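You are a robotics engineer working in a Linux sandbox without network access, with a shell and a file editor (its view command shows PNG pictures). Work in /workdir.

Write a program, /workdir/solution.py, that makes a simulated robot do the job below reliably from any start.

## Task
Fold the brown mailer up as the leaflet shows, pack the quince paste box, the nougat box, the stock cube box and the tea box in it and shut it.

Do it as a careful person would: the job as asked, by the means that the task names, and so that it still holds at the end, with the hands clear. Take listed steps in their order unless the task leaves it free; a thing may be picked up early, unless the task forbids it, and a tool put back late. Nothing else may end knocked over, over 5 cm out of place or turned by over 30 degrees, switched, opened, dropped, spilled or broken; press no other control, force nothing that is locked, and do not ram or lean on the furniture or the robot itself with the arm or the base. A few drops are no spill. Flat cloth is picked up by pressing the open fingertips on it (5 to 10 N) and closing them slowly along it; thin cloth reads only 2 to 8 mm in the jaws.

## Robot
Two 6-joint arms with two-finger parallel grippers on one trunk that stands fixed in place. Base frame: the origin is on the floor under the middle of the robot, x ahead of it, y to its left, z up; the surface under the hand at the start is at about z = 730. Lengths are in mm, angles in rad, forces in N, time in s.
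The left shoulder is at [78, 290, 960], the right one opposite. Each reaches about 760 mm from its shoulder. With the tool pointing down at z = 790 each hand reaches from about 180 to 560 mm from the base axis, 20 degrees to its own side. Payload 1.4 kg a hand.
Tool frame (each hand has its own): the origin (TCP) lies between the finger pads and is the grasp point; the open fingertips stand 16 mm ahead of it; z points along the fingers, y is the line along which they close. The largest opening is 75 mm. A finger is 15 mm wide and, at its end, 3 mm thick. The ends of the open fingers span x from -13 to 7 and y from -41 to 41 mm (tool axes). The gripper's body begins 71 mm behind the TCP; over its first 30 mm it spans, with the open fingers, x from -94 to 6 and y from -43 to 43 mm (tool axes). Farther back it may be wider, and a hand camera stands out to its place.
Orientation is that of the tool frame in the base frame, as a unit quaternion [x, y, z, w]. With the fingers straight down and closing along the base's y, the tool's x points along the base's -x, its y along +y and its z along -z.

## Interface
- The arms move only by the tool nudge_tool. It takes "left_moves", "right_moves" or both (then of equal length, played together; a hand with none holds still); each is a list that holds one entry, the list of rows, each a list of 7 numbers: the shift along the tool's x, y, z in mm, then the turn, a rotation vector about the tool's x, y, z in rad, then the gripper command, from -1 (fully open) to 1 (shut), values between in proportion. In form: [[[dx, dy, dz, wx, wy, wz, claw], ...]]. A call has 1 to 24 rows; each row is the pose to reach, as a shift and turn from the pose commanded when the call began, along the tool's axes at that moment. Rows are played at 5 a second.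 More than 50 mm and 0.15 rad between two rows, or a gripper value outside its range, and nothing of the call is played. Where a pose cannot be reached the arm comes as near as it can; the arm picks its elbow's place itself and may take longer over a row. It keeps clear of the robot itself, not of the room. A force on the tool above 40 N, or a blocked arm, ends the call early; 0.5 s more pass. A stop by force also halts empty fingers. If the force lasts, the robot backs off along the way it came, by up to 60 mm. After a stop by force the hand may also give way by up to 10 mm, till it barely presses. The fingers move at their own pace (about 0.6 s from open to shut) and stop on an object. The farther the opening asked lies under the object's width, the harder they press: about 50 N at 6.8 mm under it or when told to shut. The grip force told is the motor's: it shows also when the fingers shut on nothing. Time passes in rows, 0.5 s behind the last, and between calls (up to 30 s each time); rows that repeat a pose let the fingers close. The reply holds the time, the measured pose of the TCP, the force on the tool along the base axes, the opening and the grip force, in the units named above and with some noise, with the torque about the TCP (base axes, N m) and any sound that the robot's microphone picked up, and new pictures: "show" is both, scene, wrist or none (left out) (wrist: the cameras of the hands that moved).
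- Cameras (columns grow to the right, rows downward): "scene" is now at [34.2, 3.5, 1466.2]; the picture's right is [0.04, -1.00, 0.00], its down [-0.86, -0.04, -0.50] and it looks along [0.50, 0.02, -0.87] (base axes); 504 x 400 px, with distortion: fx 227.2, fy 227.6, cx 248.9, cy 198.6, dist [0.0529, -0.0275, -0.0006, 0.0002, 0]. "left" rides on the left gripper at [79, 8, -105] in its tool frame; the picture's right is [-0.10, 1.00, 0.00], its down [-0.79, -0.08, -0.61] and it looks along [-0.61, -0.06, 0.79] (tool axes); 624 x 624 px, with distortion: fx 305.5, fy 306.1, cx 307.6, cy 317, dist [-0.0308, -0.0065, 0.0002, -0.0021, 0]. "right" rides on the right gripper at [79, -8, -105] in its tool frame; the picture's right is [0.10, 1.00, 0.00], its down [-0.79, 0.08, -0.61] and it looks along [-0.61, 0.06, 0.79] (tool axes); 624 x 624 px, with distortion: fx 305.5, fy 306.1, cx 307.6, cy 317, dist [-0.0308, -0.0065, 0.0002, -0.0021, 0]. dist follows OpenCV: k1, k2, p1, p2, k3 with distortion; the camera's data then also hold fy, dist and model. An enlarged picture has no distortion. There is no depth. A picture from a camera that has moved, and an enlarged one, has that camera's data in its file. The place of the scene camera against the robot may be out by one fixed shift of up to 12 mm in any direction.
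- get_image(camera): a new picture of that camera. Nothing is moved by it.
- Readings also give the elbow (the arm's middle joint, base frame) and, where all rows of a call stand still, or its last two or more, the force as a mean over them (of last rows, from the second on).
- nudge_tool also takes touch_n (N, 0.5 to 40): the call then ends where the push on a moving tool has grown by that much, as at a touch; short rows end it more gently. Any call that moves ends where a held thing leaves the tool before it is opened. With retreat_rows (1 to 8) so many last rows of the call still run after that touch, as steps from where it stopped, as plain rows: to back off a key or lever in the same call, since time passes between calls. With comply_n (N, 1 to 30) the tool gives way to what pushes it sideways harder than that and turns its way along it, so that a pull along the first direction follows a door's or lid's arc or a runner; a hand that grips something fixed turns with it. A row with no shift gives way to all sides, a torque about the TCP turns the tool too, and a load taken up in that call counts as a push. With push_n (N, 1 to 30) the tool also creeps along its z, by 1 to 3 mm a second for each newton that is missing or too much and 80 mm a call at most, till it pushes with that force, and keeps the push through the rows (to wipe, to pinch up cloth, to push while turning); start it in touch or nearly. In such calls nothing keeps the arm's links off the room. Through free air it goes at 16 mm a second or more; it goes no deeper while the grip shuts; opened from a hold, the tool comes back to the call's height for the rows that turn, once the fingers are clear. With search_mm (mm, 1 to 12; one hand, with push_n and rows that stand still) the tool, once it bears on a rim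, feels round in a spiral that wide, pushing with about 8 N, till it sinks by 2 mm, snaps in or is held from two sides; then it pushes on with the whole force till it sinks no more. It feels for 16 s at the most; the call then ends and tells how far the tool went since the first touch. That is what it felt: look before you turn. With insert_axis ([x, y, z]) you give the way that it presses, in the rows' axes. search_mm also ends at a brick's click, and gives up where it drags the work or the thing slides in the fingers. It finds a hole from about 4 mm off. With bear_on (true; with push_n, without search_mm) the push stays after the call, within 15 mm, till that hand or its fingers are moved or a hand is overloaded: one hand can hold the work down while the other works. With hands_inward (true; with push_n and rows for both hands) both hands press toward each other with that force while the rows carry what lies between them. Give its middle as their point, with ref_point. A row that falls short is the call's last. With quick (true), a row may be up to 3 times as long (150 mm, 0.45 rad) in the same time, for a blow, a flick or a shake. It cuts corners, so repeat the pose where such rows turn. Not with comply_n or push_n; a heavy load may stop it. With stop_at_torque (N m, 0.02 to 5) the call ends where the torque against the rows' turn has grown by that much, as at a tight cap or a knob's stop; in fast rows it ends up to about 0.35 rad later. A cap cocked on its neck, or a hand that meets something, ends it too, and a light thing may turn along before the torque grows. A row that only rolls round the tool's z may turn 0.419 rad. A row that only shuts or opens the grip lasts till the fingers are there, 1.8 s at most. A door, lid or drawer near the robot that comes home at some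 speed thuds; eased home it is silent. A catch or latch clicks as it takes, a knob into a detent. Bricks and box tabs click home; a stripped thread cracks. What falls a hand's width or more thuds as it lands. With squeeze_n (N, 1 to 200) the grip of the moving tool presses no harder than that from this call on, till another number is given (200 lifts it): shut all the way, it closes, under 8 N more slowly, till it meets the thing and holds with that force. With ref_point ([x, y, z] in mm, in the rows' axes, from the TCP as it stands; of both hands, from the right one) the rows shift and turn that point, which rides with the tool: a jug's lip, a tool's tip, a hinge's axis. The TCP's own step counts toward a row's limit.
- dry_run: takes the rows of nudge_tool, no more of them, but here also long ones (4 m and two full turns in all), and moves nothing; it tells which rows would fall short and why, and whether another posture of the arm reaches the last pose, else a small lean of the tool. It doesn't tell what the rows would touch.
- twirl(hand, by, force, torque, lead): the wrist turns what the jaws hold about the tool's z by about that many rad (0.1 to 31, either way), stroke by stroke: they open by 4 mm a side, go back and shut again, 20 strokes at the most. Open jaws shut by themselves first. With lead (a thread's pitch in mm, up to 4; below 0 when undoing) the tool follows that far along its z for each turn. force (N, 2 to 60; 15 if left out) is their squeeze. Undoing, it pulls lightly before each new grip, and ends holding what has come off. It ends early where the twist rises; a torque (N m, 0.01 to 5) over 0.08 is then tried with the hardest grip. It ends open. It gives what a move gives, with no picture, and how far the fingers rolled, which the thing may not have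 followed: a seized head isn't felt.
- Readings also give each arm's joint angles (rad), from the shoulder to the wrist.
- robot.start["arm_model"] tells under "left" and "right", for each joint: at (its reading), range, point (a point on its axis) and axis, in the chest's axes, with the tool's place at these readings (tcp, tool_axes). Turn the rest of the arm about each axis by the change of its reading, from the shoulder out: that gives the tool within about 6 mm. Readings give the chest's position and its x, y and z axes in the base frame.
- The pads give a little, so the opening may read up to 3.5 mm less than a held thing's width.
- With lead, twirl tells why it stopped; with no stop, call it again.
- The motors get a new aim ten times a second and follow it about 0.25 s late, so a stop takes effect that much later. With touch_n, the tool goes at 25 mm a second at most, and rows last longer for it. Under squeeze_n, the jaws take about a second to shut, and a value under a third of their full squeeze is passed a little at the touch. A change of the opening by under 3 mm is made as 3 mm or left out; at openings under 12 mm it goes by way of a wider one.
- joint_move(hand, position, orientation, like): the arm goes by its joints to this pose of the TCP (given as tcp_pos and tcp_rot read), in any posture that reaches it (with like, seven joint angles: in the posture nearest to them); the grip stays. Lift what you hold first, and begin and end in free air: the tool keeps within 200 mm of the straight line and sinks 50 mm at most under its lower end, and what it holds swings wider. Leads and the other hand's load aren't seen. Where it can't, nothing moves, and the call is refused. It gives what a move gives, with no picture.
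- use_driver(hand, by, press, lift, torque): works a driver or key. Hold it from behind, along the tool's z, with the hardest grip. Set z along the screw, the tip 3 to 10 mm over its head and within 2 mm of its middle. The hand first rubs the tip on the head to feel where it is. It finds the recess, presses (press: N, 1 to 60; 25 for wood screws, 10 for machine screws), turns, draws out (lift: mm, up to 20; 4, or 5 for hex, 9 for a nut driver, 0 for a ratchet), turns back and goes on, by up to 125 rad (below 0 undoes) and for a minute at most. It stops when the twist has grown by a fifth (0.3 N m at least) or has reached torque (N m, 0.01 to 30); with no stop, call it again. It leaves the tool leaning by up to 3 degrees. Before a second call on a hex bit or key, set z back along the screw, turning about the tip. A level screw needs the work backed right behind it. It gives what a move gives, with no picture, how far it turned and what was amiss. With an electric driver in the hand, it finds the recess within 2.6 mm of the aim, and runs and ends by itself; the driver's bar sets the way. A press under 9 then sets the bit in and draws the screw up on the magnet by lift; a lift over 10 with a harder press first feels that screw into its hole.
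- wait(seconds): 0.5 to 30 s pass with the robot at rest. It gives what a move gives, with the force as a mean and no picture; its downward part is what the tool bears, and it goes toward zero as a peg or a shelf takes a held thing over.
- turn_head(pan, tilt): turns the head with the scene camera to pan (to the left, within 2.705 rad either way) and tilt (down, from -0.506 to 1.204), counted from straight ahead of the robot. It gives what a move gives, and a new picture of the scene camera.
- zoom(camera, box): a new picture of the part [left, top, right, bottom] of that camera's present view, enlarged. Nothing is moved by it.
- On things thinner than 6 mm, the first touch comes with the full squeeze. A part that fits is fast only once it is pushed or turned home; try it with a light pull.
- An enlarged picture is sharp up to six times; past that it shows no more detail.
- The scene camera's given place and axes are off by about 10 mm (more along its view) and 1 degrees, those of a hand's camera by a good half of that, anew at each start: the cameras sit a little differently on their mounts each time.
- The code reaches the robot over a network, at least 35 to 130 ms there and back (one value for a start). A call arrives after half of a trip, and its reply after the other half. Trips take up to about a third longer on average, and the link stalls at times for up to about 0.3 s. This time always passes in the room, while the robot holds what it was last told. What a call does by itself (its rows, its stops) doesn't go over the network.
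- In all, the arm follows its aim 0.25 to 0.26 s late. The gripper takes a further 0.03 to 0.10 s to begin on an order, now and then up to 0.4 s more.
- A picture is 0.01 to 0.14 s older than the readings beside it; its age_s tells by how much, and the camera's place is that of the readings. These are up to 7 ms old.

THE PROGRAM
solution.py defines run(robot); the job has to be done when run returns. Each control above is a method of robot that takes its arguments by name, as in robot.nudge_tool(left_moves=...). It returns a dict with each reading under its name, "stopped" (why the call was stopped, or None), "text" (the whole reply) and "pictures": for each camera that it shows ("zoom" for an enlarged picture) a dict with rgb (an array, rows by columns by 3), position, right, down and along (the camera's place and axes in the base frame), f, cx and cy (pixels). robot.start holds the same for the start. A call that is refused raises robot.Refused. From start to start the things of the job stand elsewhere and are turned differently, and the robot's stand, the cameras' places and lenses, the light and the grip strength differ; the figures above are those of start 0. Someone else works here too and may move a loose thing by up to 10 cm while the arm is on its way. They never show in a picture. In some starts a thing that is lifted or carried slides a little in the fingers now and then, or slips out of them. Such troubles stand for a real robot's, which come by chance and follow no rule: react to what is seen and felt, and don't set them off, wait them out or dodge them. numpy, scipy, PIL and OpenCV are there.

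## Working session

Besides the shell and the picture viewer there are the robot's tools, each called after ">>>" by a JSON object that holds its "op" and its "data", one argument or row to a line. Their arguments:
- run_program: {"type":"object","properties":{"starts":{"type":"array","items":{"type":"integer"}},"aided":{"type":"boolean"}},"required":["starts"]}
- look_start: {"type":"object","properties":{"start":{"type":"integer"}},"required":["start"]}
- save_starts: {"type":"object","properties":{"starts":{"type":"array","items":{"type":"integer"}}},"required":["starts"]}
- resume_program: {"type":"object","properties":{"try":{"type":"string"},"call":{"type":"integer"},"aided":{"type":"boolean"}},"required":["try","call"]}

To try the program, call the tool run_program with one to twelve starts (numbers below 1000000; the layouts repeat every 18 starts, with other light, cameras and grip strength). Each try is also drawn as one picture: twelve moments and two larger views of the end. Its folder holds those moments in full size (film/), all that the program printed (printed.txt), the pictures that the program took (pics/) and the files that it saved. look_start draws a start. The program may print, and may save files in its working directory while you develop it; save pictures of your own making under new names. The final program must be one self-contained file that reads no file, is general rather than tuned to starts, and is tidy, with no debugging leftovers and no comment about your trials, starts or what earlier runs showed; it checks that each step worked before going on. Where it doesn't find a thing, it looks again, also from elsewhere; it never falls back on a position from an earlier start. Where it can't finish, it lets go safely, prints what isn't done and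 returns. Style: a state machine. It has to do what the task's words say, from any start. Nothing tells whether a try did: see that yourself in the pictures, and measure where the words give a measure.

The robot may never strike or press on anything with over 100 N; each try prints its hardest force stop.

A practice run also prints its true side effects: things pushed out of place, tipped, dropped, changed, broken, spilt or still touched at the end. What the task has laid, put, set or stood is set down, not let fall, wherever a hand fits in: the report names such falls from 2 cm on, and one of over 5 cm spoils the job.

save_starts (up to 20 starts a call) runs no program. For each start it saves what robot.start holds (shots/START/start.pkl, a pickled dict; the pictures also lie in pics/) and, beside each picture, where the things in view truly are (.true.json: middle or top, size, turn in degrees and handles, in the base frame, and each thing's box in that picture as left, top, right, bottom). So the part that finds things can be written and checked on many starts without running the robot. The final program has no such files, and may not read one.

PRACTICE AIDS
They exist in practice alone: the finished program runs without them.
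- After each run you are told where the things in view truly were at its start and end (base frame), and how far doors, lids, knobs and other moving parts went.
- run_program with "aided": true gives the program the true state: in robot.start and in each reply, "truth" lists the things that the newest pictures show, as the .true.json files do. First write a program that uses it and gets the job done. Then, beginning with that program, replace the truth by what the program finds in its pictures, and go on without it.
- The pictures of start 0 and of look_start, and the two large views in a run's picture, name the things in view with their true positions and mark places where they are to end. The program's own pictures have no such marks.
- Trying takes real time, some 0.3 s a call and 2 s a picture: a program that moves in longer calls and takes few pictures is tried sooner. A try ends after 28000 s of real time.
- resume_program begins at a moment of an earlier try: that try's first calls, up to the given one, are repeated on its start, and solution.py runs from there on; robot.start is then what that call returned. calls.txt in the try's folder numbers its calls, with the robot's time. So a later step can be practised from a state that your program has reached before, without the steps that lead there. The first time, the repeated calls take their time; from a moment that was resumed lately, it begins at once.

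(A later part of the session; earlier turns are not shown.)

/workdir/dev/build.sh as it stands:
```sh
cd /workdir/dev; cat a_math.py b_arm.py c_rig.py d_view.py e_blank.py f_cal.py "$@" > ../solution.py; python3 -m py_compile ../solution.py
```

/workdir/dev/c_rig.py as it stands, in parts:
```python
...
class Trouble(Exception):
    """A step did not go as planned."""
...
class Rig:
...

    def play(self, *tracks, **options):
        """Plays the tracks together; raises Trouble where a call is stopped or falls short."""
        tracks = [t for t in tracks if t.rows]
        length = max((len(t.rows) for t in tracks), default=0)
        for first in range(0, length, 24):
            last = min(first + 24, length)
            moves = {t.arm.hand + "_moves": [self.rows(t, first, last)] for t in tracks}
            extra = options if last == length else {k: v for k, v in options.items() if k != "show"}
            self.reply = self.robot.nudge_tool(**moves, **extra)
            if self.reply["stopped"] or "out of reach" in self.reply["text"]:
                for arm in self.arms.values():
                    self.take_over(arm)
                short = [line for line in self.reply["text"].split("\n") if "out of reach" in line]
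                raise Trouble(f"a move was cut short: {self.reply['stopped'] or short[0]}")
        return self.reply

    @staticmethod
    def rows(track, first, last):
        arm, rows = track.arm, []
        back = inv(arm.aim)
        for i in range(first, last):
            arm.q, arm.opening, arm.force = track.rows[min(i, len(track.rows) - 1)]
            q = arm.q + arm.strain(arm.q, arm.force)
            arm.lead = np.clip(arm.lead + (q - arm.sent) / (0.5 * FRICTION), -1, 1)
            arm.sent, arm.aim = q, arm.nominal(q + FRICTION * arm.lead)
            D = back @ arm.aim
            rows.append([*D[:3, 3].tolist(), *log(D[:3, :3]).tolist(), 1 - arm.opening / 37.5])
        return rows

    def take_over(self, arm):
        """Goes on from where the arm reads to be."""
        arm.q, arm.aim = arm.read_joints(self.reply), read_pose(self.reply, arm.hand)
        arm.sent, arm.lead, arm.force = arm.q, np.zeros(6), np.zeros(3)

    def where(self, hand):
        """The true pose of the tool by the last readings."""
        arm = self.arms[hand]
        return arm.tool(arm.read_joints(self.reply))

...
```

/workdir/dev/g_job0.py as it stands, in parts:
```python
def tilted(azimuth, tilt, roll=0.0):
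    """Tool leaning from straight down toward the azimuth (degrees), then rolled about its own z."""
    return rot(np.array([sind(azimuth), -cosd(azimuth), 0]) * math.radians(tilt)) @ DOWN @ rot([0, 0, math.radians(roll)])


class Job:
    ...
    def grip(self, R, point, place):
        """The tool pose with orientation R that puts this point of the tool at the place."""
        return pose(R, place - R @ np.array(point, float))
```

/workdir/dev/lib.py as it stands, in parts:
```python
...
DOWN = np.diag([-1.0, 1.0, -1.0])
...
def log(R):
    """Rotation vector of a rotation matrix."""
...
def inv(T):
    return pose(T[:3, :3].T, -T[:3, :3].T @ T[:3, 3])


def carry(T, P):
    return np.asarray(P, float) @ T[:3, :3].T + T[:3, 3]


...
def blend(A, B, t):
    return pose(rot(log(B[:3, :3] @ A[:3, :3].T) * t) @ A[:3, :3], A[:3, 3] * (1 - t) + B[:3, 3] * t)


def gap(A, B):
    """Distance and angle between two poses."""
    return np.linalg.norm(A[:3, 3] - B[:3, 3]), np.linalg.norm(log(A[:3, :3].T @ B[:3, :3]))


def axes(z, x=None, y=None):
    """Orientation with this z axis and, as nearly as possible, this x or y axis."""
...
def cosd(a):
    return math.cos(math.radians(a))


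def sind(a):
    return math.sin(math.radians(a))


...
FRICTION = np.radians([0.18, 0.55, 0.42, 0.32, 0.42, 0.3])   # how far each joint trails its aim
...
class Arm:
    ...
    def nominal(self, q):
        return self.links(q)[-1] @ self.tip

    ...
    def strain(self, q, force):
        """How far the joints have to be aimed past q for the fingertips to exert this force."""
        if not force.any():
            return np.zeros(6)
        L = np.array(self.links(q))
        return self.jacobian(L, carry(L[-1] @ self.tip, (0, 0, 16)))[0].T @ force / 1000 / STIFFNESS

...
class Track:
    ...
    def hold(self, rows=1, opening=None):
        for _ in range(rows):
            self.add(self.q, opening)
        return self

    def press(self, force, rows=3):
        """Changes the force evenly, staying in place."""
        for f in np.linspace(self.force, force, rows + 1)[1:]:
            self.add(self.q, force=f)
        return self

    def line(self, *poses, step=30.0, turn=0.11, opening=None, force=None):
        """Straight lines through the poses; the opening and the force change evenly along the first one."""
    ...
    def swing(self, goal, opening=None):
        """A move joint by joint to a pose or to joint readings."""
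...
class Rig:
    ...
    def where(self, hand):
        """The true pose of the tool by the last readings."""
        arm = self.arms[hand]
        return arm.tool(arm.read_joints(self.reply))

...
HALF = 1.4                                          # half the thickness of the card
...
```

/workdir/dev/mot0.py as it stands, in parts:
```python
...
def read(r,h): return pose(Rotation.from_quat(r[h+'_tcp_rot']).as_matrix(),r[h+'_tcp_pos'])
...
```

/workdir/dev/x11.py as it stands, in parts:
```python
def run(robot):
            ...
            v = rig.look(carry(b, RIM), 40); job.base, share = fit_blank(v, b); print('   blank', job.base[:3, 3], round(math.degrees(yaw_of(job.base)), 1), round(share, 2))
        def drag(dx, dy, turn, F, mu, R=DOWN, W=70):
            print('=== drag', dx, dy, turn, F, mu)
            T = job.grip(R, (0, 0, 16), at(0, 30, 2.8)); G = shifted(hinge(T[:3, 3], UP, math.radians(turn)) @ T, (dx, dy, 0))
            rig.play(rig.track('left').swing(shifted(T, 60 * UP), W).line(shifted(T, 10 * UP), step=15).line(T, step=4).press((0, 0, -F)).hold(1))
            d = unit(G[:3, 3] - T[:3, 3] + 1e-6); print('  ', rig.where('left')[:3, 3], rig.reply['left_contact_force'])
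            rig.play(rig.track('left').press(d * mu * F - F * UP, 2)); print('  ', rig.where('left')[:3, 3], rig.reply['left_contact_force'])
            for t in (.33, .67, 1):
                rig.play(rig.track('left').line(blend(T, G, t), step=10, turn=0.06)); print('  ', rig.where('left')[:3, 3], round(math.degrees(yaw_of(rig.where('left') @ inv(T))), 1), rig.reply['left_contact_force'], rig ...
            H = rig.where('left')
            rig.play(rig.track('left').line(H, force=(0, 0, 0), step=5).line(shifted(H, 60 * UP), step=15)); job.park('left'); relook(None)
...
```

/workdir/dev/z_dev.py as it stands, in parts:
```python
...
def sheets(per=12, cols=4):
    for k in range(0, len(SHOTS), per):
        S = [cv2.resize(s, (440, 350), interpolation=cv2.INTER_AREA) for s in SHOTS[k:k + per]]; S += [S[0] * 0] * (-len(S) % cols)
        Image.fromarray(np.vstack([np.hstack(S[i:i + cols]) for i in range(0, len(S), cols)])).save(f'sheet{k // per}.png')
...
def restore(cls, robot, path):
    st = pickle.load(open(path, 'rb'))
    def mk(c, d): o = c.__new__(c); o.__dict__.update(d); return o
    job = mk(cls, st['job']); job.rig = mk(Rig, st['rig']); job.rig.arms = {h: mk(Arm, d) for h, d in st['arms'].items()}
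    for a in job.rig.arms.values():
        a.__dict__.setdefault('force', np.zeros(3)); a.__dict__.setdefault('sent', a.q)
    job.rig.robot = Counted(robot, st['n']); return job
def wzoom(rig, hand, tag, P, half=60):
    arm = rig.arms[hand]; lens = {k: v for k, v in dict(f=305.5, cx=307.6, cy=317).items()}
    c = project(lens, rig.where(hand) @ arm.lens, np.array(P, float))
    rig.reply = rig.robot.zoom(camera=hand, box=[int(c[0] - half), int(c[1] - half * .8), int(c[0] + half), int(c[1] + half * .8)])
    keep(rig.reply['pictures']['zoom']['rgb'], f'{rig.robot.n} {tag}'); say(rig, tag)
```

>>> {"op": "resume_program", "data": {
  "try": "008_start11",
  "call": 18
}}

```text
start 11: the program crashed; ended at 68 s after 7 calls; force stops 0; side effects: ob box is still touched; picture: runs/018_start11/film.png
truly, at the start (base frame, mm): brown mailer middle [392.0, 9.0, 731.0], turned -80.0 degrees; quince paste box middle [584.0, 423.0, 739.0], turned 153.0 degrees; brown mailer inside top [396.0, 10.0, 733.0], turned -80.0 degrees; nougat box middle [426.0, -305.0, 739.0], turned -129.0 degrees; stock cube box middle [591.0, 259.0, 739.0], turned -99.0 degrees; tea box middle [580.0, -180.0, 739.0], turned -139.0 degrees; brown mailer left inner wall middle [360.0, 197.0, 731.0], turned to 0.0 degrees (shut 90.0, open 0.0); brown mailer left wall top middle [365.0, 166.0, 731.0], turned to 0.0 degrees (shut 90.0, open 0.0); brown mailer left outer wall middle [370.0, 135.0, 731.0], turned to -0.0 degrees (shut 90.0, open 0.0); brown mailer left front ear middle [289.0, 113.0, 731.0], turned to -0.0 degrees (shut 90.0, open 0.0); brown mailer left back ear middle [454.0, 142.0, 731.0], turned to 0.0 degrees (shut 90.0, open 0.0); brown mailer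 right front ear middle [330.0, -123.0, 731.0], turned to -0.0 degrees (shut 90.0, open 0.0); brown mailer front wall middle [309.0, -5.0, 731.0], turned to 0.0 degrees (shut 90.0, open 0.0); brown mailer right outer wall middle [414.0, -116.0, 731.0], turned to -0.0 degrees (shut 90.0, open 0.0); brown mailer left lid wing middle [541.0, 145.0, 731.0], turned to 0.0 degrees (shut 90.0, open 0.0); brown mailer right wall top middle [419.0, -147.0, 731.0], turned to 0.0 degrees (shut 90.0, open 0.0)
truly, at the end (base frame, mm): brown mailer middle [395.0, 50.0, 731.0], turned -80.0 degrees; quince paste box middle [584.0, 423.0, 739.0], turned 153.0 degrees; brown mailer inside top [399.0, 50.0, 733.0], turned -80.0 degrees; nougat box middle [426.0, -305.0, 739.0], turned -129.0 degrees; stock cube box middle [591.0, 259.0, 739.0], turned -99.0 degrees; tea box middle [580.0, -180.0, 739.0], turned -139.0 degrees; brown mailer back wall middle [479.0, 65.0, 732.0], turned to 0.1 degrees (shut 90.0, open 0.0); brown mailer left back ear middle [456.0, 183.0, 732.0], turned to 0.1 degrees (shut 90.0, open 0.0); brown mailer left outer wall middle [372.0, 174.0, 732.0], turned to 0.4 degrees (shut 90.0, open 0.0); brown mailer front wall middle [312.0, 34.0, 732.0], turned to 0.1 degrees (shut 90.0, open 0.0); brown mailer lid middle [561.0, 80.0, 732.0], turned to -0.1 degrees (shut 90.0, open 0.0); brown mailer right back ear middle [499.0, -53.0, 732.0], turned to 0.1 degrees (shut 90.0, open 0.0); brown mailer left wall top middle [366.0, 206.0, 732.0], turned to -0.0 degrees (shut 90.0, open 0.0); brown mailer right outer wall middle [418.0, -75.0, 732.0], turned to 0.2 degrees (shut 90.0, open 0.0); brown mailer left front ear middle [291.0, 152.0, 732.0], turned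 to 0.0 degrees (shut 90.0, open 0.0); brown mailer left lid wing middle [542.0, 186.0, 732.0], turned to 0.0 degrees (shut 90.0, open 0.0)
truly, parts that move: brown mailer left inner wall turns from 90 (shut) to 0 (open) degrees: 0 at the start, 0 to 0 on the way, -0 at the end; brown mailer left wall top turns from 90 (shut) to 0 (open) degrees: 0 at the start, 0 to 0 on the way, -0 at the end; brown mailer left outer wall turns from 90 (shut) to 0 (open) degrees: -0 at the start, -0 to 0.5 on the way, 0.4 at the end; brown mailer left front ear turns from 90 (shut) to 0 (open) degrees: -0 at the start, -0 to -0 on the way, 0 at the end; brown mailer left back ear turns from 90 (shut) to 0 (open) degrees: 0 at the start, 0 to 0.1 on the way, 0.1 at the end; brown mailer right front ear turns from 90 (shut) to 0 (open) degrees: -0 at the start, -0 to -0 on the way, 0 at the end; brown mailer front wall turns from 90 (shut) to 0 (open) degrees: 0 at the start, 0 to 0.1 on the way, 0.1 at the end; brown mailer right outer wall turns from 90 (shut) to 0 (open) degrees: -0 at the start, -0 to 0.4 on the way, 0.2 at the end
=== drag 0 60 0 15 0.4
   [422.7  15.6 747.1] [0.9, -1.0, 16.4]
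   [422.   19.1 746.6] [-2.3, -3.4, 15.0]
   [423.9  35.8 747.5] -0.1 [1.3, -7.3, 14.2] [-0.15, 0.1, -0.02]
   [425.1  58.8 747.7] -0.3 [0.3, -7.0, 12.5] [-0.22, 0.08, 0.05]
   [426.3  77.1 748. ] -0.2 [1.5, -6.8, 12.3] [-0.3, 0.06, 0.02]
Traceback (most recent call last):
  File "solution.py", line 791, in run
    drag(0, 60, 0, 15, 0.4)
    ~~~~^^^^^^^^^^^^^^^^^^^
  File "solution.py", line 790, in drag
    rig.play(rig.track('left').line(H, force=(0, 0, 0), step=5).line(shifted(H, 60 * UP), step=15)); job.park('left'); relook(None)
    ~~~~~~~~^^^^^^^^^^^^^^^^^^^^^^^^^^^^^^^^^^^^^^^^^^^^^^^^^^^^^^^^^^^^^^^^^^^^^^^^^^^^^^^^^^^^^^^
  File "solution.py", line 338, in play
    self.reply = self.robot.nudge_tool(**moves, **extra)
                 ~~~~~~~~~~~~~~~~~~~~~^^^^^^^^^^^^^^^^^^
  File "solution.py", line 730, in g
    r = f(**k)
Refused: row 1 steps farther than a row can; nothing moved
```

```bash
cd /workdir/dev; python3 - <<'EOF'
s=open('c_rig.py').read()
a=s.index('    def play(self'); b=s.index('    def take_over')
s=s[:a]+'''    def play(self, *tracks, **options):
        """Plays the tracks together; raises Trouble where a call is stopped or falls short."""
        tracks = [t for t in tracks if t.rows]
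        sent = [t.arm.aim for t in tracks]
        rows = self.aims(tracks)
        for first in range(0, len(rows), 24):
            part, moves = rows[first:first + 24], {}
            for k, track in enumerate(tracks):
                steps = [(inv(sent[k]) @ row[k][0], row[k][1]) for row in part]
                moves[track.arm.hand + "_moves"] = [[[*D[:3, 3].tolist(), *log(D[:3, :3]).tolist(), 1 - w / 37.5] for D, w in steps]]
                sent[k] = part[-1][k][0]
            extra = {k: v for k, v in options.items() if k != "show" or first + 24 >= len(rows)}
            self.reply = self.robot.nudge_tool(**moves, **extra)
            if self.reply["stopped"] or "out of reach" in self.reply["text"]:
                for track in tracks:
                    self.take_over(track.arm)
                short = [line for line in self.reply["text"].split("\\n") if "out of reach" in line]
                raise Trouble(f"a move was cut short: {self.reply['stopped'] or short[0]}")
        return self.reply

    @staticmethod
    def aims(tracks):
        """Row by row, the pose and opening to command for each track, in steps that a row may take."""
        rows = []
        for i in range(max((len(t.rows) for t in tracks), default=0)):
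            before = [t.arm.aim for t in tracks]
            for track in tracks:
                arm = track.arm
                arm.q, arm.opening, arm.force = track.rows[min(i, len(track.rows) - 1)]
                q = arm.q + arm.strain(arm.q, arm.force)
                arm.lead = np.clip(arm.lead + (q - arm.sent) / (0.5 * FRICTION), -1, 1)
                arm.sent, arm.aim = q, arm.nominal(q + FRICTION * arm.lead)
            n = math.ceil(max(max(d / 48, a / 0.143, 1) for d, a in (gap(A, t.arm.aim) for A, t in zip(before, tracks))))
            rows += [[(blend(A, t.arm.aim, j / n), t.arm.opening) for A, t in zip(before, tracks)] for j in range(1, n + 1)]
        return rows

'''+s[b:]
open('c_rig.py','w').write(s)
s=open('x11.py').read()
s=s.replace("R=DOWN, W=70):","R=DOWN, W=70, step=10):").replace("step=10, turn=0.06","step=step, turn=0.06")
a=s.index("        drag(0, 60, 0, 15, 0.4)"); b=s.index("    finally")
s=s[:a]+'''        drag(0, 60, 0, 15, 0.5, step=3)
        drag(0, -60, 0, 15, 0.5, step=20)
        drag(0, 60, 0, 15, 0.5, tilted(-90, 45), 0)
        drag(0, -60, 0, 15, 0.5, tilted(0, 25), 70)
        drag(-50, 0, 0, 15, 0.5, step=5)
        drag(0, 0, -25, 15, 0)
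'''+s[b:]
open('x11.py','w').write(s)
EOF
sh build.sh g_job0.py z_dev.py x11.py
```

```text
(no output)
```

>>> {"op": "resume_program", "data": {
  "try": "008_start11",
  "call": 18
}}

```text
start 11: the program ran to its end; ended at 160 s after 60 calls; force stops 0; side effects: none; picture: runs/019_start11/film.png
truly, at the start (base frame, mm): brown mailer middle [392.0, 9.0, 731.0], turned -80.0 degrees; quince paste box middle [584.0, 423.0, 739.0], turned 153.0 degrees; brown mailer inside top [396.0, 10.0, 733.0], turned -80.0 degrees; nougat box middle [426.0, -305.0, 739.0], turned -129.0 degrees; stock cube box middle [591.0, 259.0, 739.0], turned -99.0 degrees; tea box middle [580.0, -180.0, 739.0], turned -139.0 degrees; brown mailer left inner wall middle [360.0, 197.0, 731.0], turned to 0.0 degrees (shut 90.0, open 0.0); brown mailer left wall top middle [365.0, 166.0, 731.0], turned to 0.0 degrees (shut 90.0, open 0.0); brown mailer left outer wall middle [370.0, 135.0, 731.0], turned to -0.0 degrees (shut 90.0, open 0.0); brown mailer left front ear middle [289.0, 113.0, 731.0], turned to -0.0 degrees (shut 90.0, open 0.0); brown mailer left back ear middle [454.0, 142.0, 731.0], turned to 0.0 degrees (shut 90.0, open 0.0); brown mailer right front ear middle [330.0, -123.0, 731.0], turned to -0.0 degrees (shut 90.0, open 0.0); brown mailer front wall middle [309.0, -5.0, 731.0], turned to 0.0 degrees (shut 90.0, open 0.0); brown mailer right outer wall middle [414.0, -116.0, 731.0], turned to -0.0 degrees (shut 90.0, open 0.0); brown mailer left lid wing middle [541.0, 145.0, 731.0], turned to 0.0 degrees (shut 90.0, open 0.0); brown mailer right wall top middle [419.0, -147.0, 731.0], turned to 0.0 degrees (shut 90.0, open 0.0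)
truly, at the end (base frame, mm): brown mailer middle [351.0, 42.0, 732.0], turned -83.0 degrees; quince paste box middle [584.0, 423.0, 739.0], turned 153.0 degrees; brown mailer inside top [355.0, 42.0, 733.0], turned -83.0 degrees; nougat box middle [426.0, -305.0, 739.0], turned -129.0 degrees; stock cube box middle [591.0, 263.0, 739.0], turned -100.0 degrees; tea box middle [580.0, -180.0, 739.0], turned -139.0 degrees; brown mailer left inner wall middle [328.0, 230.0, 732.0], turned to -0.0 degrees (shut 90.0, open 0.0); brown mailer left wall top middle [332.0, 199.0, 732.0], turned to 0.0 degrees (shut 90.0, open 0.0); brown mailer left outer wall middle [336.0, 168.0, 732.0], turned to 0.0 degrees (shut 90.0, open 0.0); brown mailer left front ear middle [253.0, 150.0, 732.0], turned to 0.4 degrees (shut 90.0, open 0.0); brown mailer left back ear middle [420.0, 171.0, 732.0], turned to 0.5 degrees (shut 90.0, open 0.0); brown mailer right inner wall middle [374.0, -147.0, 732.0], turned to 0.0 degrees (shut 90.0, open 0.0); brown mailer right wall top middle [370.0, -116.0, 732.0], turned to -0.0 degrees (shut 90.0, open 0.0); brown mailer left lid wing middle [506.0, 169.0, 732.0], turned to 0.3 degrees (shut 90.0, open 0.0); brown mailer right front ear middle [282.0, -87.0, 732.0], turned to 0.4 degrees (shut 90.0, open 0.0)
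truly, parts that move: brown mailer left inner wall turns from 90 (shut) to 0 (open) degrees: 0 at the start, 0 to 0 on the way, -0 at the end; brown mailer left wall top turns from 90 (shut) to 0 (open) degrees: 0 at the start, -0.1 to 0 on the way, 0 at the end; brown mailer left outer wall turns from 90 (shut) to 0 (open) degrees: -0 at the start, -0 to 1.2 on the way, 0 at the end; brown mailer left front ear turns from 90 (shut) to 0 (open) degrees: -0 at the start, -0 to 0.4 on the way, 0.4 at the end; brown mailer left back ear turns from 90 (shut) to 0 (open) degrees: 0 at the start, 0 to 0.5 on the way, 0.5 at the end; brown mailer right front ear turns from 90 (shut) to 0 (open) degrees: -0 at the start, -0 to 0.4 on the way, 0.4 at the end; brown mailer front wall turns from 90 (shut) to 0 (open) degrees: 0 at the start, 0 to 0.3 on the way, 0.3 at the end; brown mailer right outer wall turns from 90 (shut) to 0 (open) degrees: -0 at the start, -0 to 1 on the way, 0.2 at the end
=== drag 0 60 0 15 0.5
   [422.7  15.6 747.1] [0.9, -1.0, 16.4]
   [422.   20.9 746.8] [-0.1, -5.4, 13.9]
   [424.2  41.5 747.5] 0.1 [2.1, -7.7, 15.2] [-0.54, 0.08, 0.01]
   [424.6  61.8 747.6] -0.0 [0.6, -7.5, 13.5] [-0.34, 0.07, 0.03]
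   [424.7  83.2 748.2] 0.3 [1.4, -6.9, 13.3] [-0.54, 0.06, 0.09]
   blank [397.7  62.2 731.4] -81.9 0.95
=== drag 0 -60 0 15 0.5
   [425.3  65.9 747.4] [2.8, -1.8, 18.1]
   [424.4  58.9 749. ] [-2.0, 6.0, 11.5]
   [426.6  44.  748.1] 0.4 [-1.5, 8.3, 16.2] [0.22, 0.07, 0.03]
   [428.1  25.7 748. ] 0.5 [-0.4, 7.8, 13.9] [0.36, 0.06, 0.06]
   [429.7   4.5 747.5] -0.0 [-3.0, 8.3, 13.6] [0.36, 0.06, 0.03]
   blank [401.   23.8 731.4] -83.0 1.0
=== drag 0 60 0 15 0.5
   [429.1  40.9 742. ] [1.5, -0.3, 17.0]
   [429.   44.4 740.4] [0.5, -6.7, 17.5]
   [430.7  63.1 741.8] 0.6 [1.5, -6.3, 12.9] [-0.21, 0.08, 0.03]
   [432.1  85.9 742.2] 0.7 [0.3, -5.8, 12.9] [-0.25, 0.11, 0.06]
   [433.  105.6 742.1] 0.6 [2.0, 1.4, 20.7] [-0.67, 0.1, 0.12]
   blank [402.2  70.5 731.4] -83.7 0.95
=== drag 0 -60 0 15 0.5
   [421.1  73.7 747.7] [1.8, -2.4, 18.1]
   [421.5  67.8 749.4] [-2.3, 6.3, 13.5]
   [421.1  53.3 748.6] -0.6 [-2.6, 9.7, 18.6] [0.16, 0.0, 0.02]
   [420.3  32.2 748.8] -0.7 [-2.6, 9.0, 15.9] [0.2, 0.02, 0.01]
   [420.1  12.4 748.3] -0.6 [-2.4, 9.3, 16.0] [0.17, 0.04, 0.03]
   blank [403.4  38.2 731.4] -83.8 1.0
=== drag -50 0 0 15 0.5
   [431.   40.8 747.1] [-0.8, -1.0, 15.7]
   [420.   39.8 747.5] [4.8, -0.9, 18.4]
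   [402.8  42.9 748. ] -0.5 [6.6, -1.3, 13.6] [0.02, -0.13, -0.04]
   [386.7  44.6 747.9] -0.2 [7.2, 0.0, 13.6] [-0.07, -0.18, -0.01]
   [370.4  45.  748.2] -0.1 [8.0, -0.3, 13.8] [-0.11, -0.17, 0.02]
   blank [354.4  42.7 731.4] -83.5 0.92
=== drag 0 0 -25 15 0
   [382.   47.1 747.8] [1.0, -0.9, 17.0]
   [381.9  47.1 747.8] [0.7, -1.5, 16.8]
   [379.2  46.6 747.8] -6.3 [-2.5, 0.7, 14.4] [0.28, -0.06, 0.26]
   [376.4  48.3 748.1] -15.1 [0.5, -1.2, 15.6] [0.39, -0.08, 0.27]
   [372.6  50.  748.2] -23.5 [-0.5, -0.8, 14.8] [0.23, -0.14, 0.22]
   blank [354.4  42.8 731.4] -83.5 0.92
```

```bash
cd /workdir/dev; cat > x12.py <<'EOF'
def run(robot):
    job = restore(Job, robot, '/workdir/runs/008_start11/ck_cal.pkl'); rig = job.rig
    try:
        at, way = job.at, job.way
        R = axes(way(-0.7, 0.1, -1), x=way(0, -1, 0))
        pin = lambda w: job.grip(R, (0, 0, 16), at(85, 0, w))
        rig.play(rig.track('right').swing(pin(60), 0).line(pin(12), step=15).line(pin(3), step=3).press((0,0,-12)).hold(2))
        a, W = 82, 60
        R = axes(way(cosd(a), 0, -sind(a)), x=way(0, -1, 0)); low = -np.sign(R[2, 1])
        tip = lambda u, w: job.grip(R, (0, low * (W / 2 + 1.4), 16), at(u, 29.5, w))
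        def go(tag, *P, step=3, pic=True, F=None):
            rig.play(rig.track('left').line(*[tip(*p) for p in P], step=step, force=F).hold(2))
            T = inv(job.base) @ rig.where('left'); print(tag, carry(T, (0, low * (W / 2 + 1.4), 16)) + [0, 0, HALF], np.array(rig.reply['left_contact_force']) @ job.base[:3,:3], end=' ')
            wzoom(rig, 'left', tag, carry(rig.where('left'), (0, low * (W / 2), 16)), 52)
        rig.play(rig.track('left').swing(tip(-86, 50), W))
        go('above', (-86, 10), step=12)
        go('down', (-86, 2.5), F=(0, 0, -1))
        for u in (-88, -90, -92, -94, -96, -98, -101, -104, -90, -80):
            go(f'u{u}', (u, 2.5))
    finally:
        sheets()
EOF
sh build.sh g_job0.py z_dev.py x12.py
```

```text
(no output)
```

>>> {"op": "resume_program", "data": {
  "try": "008_start11",
  "call": 18
}}

```text
start 11: the program ran to its end; ended at 84 s after 27 calls; force stops 0; side effects: ob box is still touched; picture: runs/020_start11/film.png
truly, at the start (base frame, mm): brown mailer middle [392.0, 9.0, 731.0], turned -80.0 degrees; quince paste box middle [584.0, 423.0, 739.0], turned 153.0 degrees; brown mailer inside top [396.0, 10.0, 733.0], turned -80.0 degrees; nougat box middle [426.0, -305.0, 739.0], turned -129.0 degrees; stock cube box middle [591.0, 259.0, 739.0], turned -99.0 degrees; tea box middle [580.0, -180.0, 739.0], turned -139.0 degrees; brown mailer left inner wall middle [360.0, 197.0, 731.0], turned to 0.0 degrees (shut 90.0, open 0.0); brown mailer left wall top middle [365.0, 166.0, 731.0], turned to 0.0 degrees (shut 90.0, open 0.0); brown mailer left outer wall middle [370.0, 135.0, 731.0], turned to -0.0 degrees (shut 90.0, open 0.0); brown mailer left front ear middle [289.0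, 113.0, 731.0], turned to -0.0 degrees (shut 90.0, open 0.0); brown mailer left back ear middle [454.0, 142.0, 731.0], turned to 0.0 degrees (shut 90.0, open 0.0); brown mailer right front ear middle [330.0, -123.0, 731.0], turned to -0.0 degrees (shut 90.0, open 0.0); brown mailer front wall middle [309.0, -5.0, 731.0], turned to 0.0 degrees (shut 90.0, open 0.0); brown mailer right outer wall middle [414.0, -116.0, 731.0], turned to -0.0 degrees (shut 90.0, open 0.0); brown mailer left lid wing middle [541.0, 145.0, 731.0], turned to 0.0 degrees (shut 90.0, open 0.0); brown mailer right wall top middle [419.0, -147.0, 731.0], turned to 0.0 degrees (shut 90.0, open 0.0)
truly, at the end (base frame, mm): brown mailer middle [392.0, 10.0, 731.0], turned -80.0 degrees; quince paste box middle [584.0, 423.0, 739.0], turned 153.0 degrees; brown mailer inside top [396.0, 10.0, 733.0], turned -80.0 degrees; nougat box middle [426.0, -305.0, 739.0], turned -129.0 degrees; stock cube box middle [591.0, 259.0, 739.0], turned -99.0 degrees; tea box middle [580.0, -180.0, 739.0], turned -139.0 degrees; brown mailer right outer wall middle [414.0, -116.0, 731.0], turned to 0.0 degrees (shut 90.0, open 0.0); brown mailer right wall top middle [419.0, -147.0, 732.0], turned to -0.0 degrees (shut 90.0, open 0.0); brown mailer left outer wall middle [370.0, 135.0, 732.0], turned to -0.0 degrees (shut 90.0, open 0.0); brown mailer left back ear middle [454.0, 142.0, 732.0], turned to -0.0 degrees (shut 90.0, open 0.0); brown mailer back wall middle [476.0, 24.0, 732.0], turned to 0.0 degrees (shut 90.0, open 0.0); brown mailer right front ear middle [330.0, -123.0, 732.0], turned to 0.0 degrees (shut 90.0, open 0.0); brown mailer right back ear middle [495.0, -94.0, 732.0], turned to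 0.0 degrees (shut 90.0, open 0.0); brown mailer right inner wall middle [424.0, -178.0, 732.0], turned to -0.0 degrees (shut 90.0, open 0.0); brown mailer left wall top middle [365.0, 166.0, 732.0], turned to -0.0 degrees (shut 90.0, open 0.0); brown mailer front wall middle [309.0, -5.0, 732.0], turned to 0.0 degrees (shut 90.0, open 0.0)
truly, parts that move: brown mailer left inner wall turns from 90 (shut) to 0 (open) degrees: 0 at the start, 0 to 0 on the way, 0 at the end; brown mailer left wall top turns from 90 (shut) to 0 (open) degrees: 0 at the start, 0 to 0 on the way, -0 at the end; brown mailer left outer wall turns from 90 (shut) to 0 (open) degrees: -0 at the start, -0 to -0 on the way, -0 at the end; brown mailer left front ear turns from 90 (shut) to 0 (open) degrees: -0 at the start, -0 to -0 on the way, -0 at the end; brown mailer left back ear turns from 90 (shut) to 0 (open) degrees: 0 at the start, 0 to 0 on the way, -0 at the end; brown mailer right front ear turns from 90 (shut) to 0 (open) degrees: -0 at the start, -0 to -0 on the way, 0 at the end; brown mailer front wall turns from 90 (shut) to 0 (open) degrees: 0 at the start, 0 to 0 on the way, 0 at the end; brown mailer right outer wall turns from 90 (shut) to 0 (open) degrees: -0 at the start, -0 to -0 on the way, 0 at the end
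above [-85.5  28.7   9.9] [-0.5 -0.3  1.3] [23] above None None None 
down [-87.   27.1   4.3] [-0.6 -0.4  3.1] [25] down None None None 
u-88 [-88.   28.    4.2] [1.8 1.8 2.8] [27] u-88 None None None 
u-90 [-88.3  28.2   4.5] [1.9 1.2 1.4] [29] u-90 None None None 
u-92 [-88.7  28.4   4.8] [2.5 1.1 1. ] [31] u-92 None None None 
u-94 [-88.9  28.5   4.8] [2.9 1.4 1.1] [33] u-94 None None None 
u-96 [-89.2  28.5   4.3] [3.7 2.3 1.9] [35] u-96 None None None 
u-98 [-92.   29.1   4.3] [1.  0.7 0.8] [37] u-98 None None None 
u-101 [-94.2  28.9   3.5] [ 3.1  1.2 -0.2] [39] u-101 None None None 
u-104 [-94.5  29.4   3.6] [3.9 1.5 0.1] [41] u-104 None None None 
u-90 [-91.2  28.4   1.7] [-1.9 -1.6  1.4] [43] u-90 None None None 
u-80 [-89.1  28.3   1.7] [-2.6 -1.   2.6] [45] u-80 None None None
```

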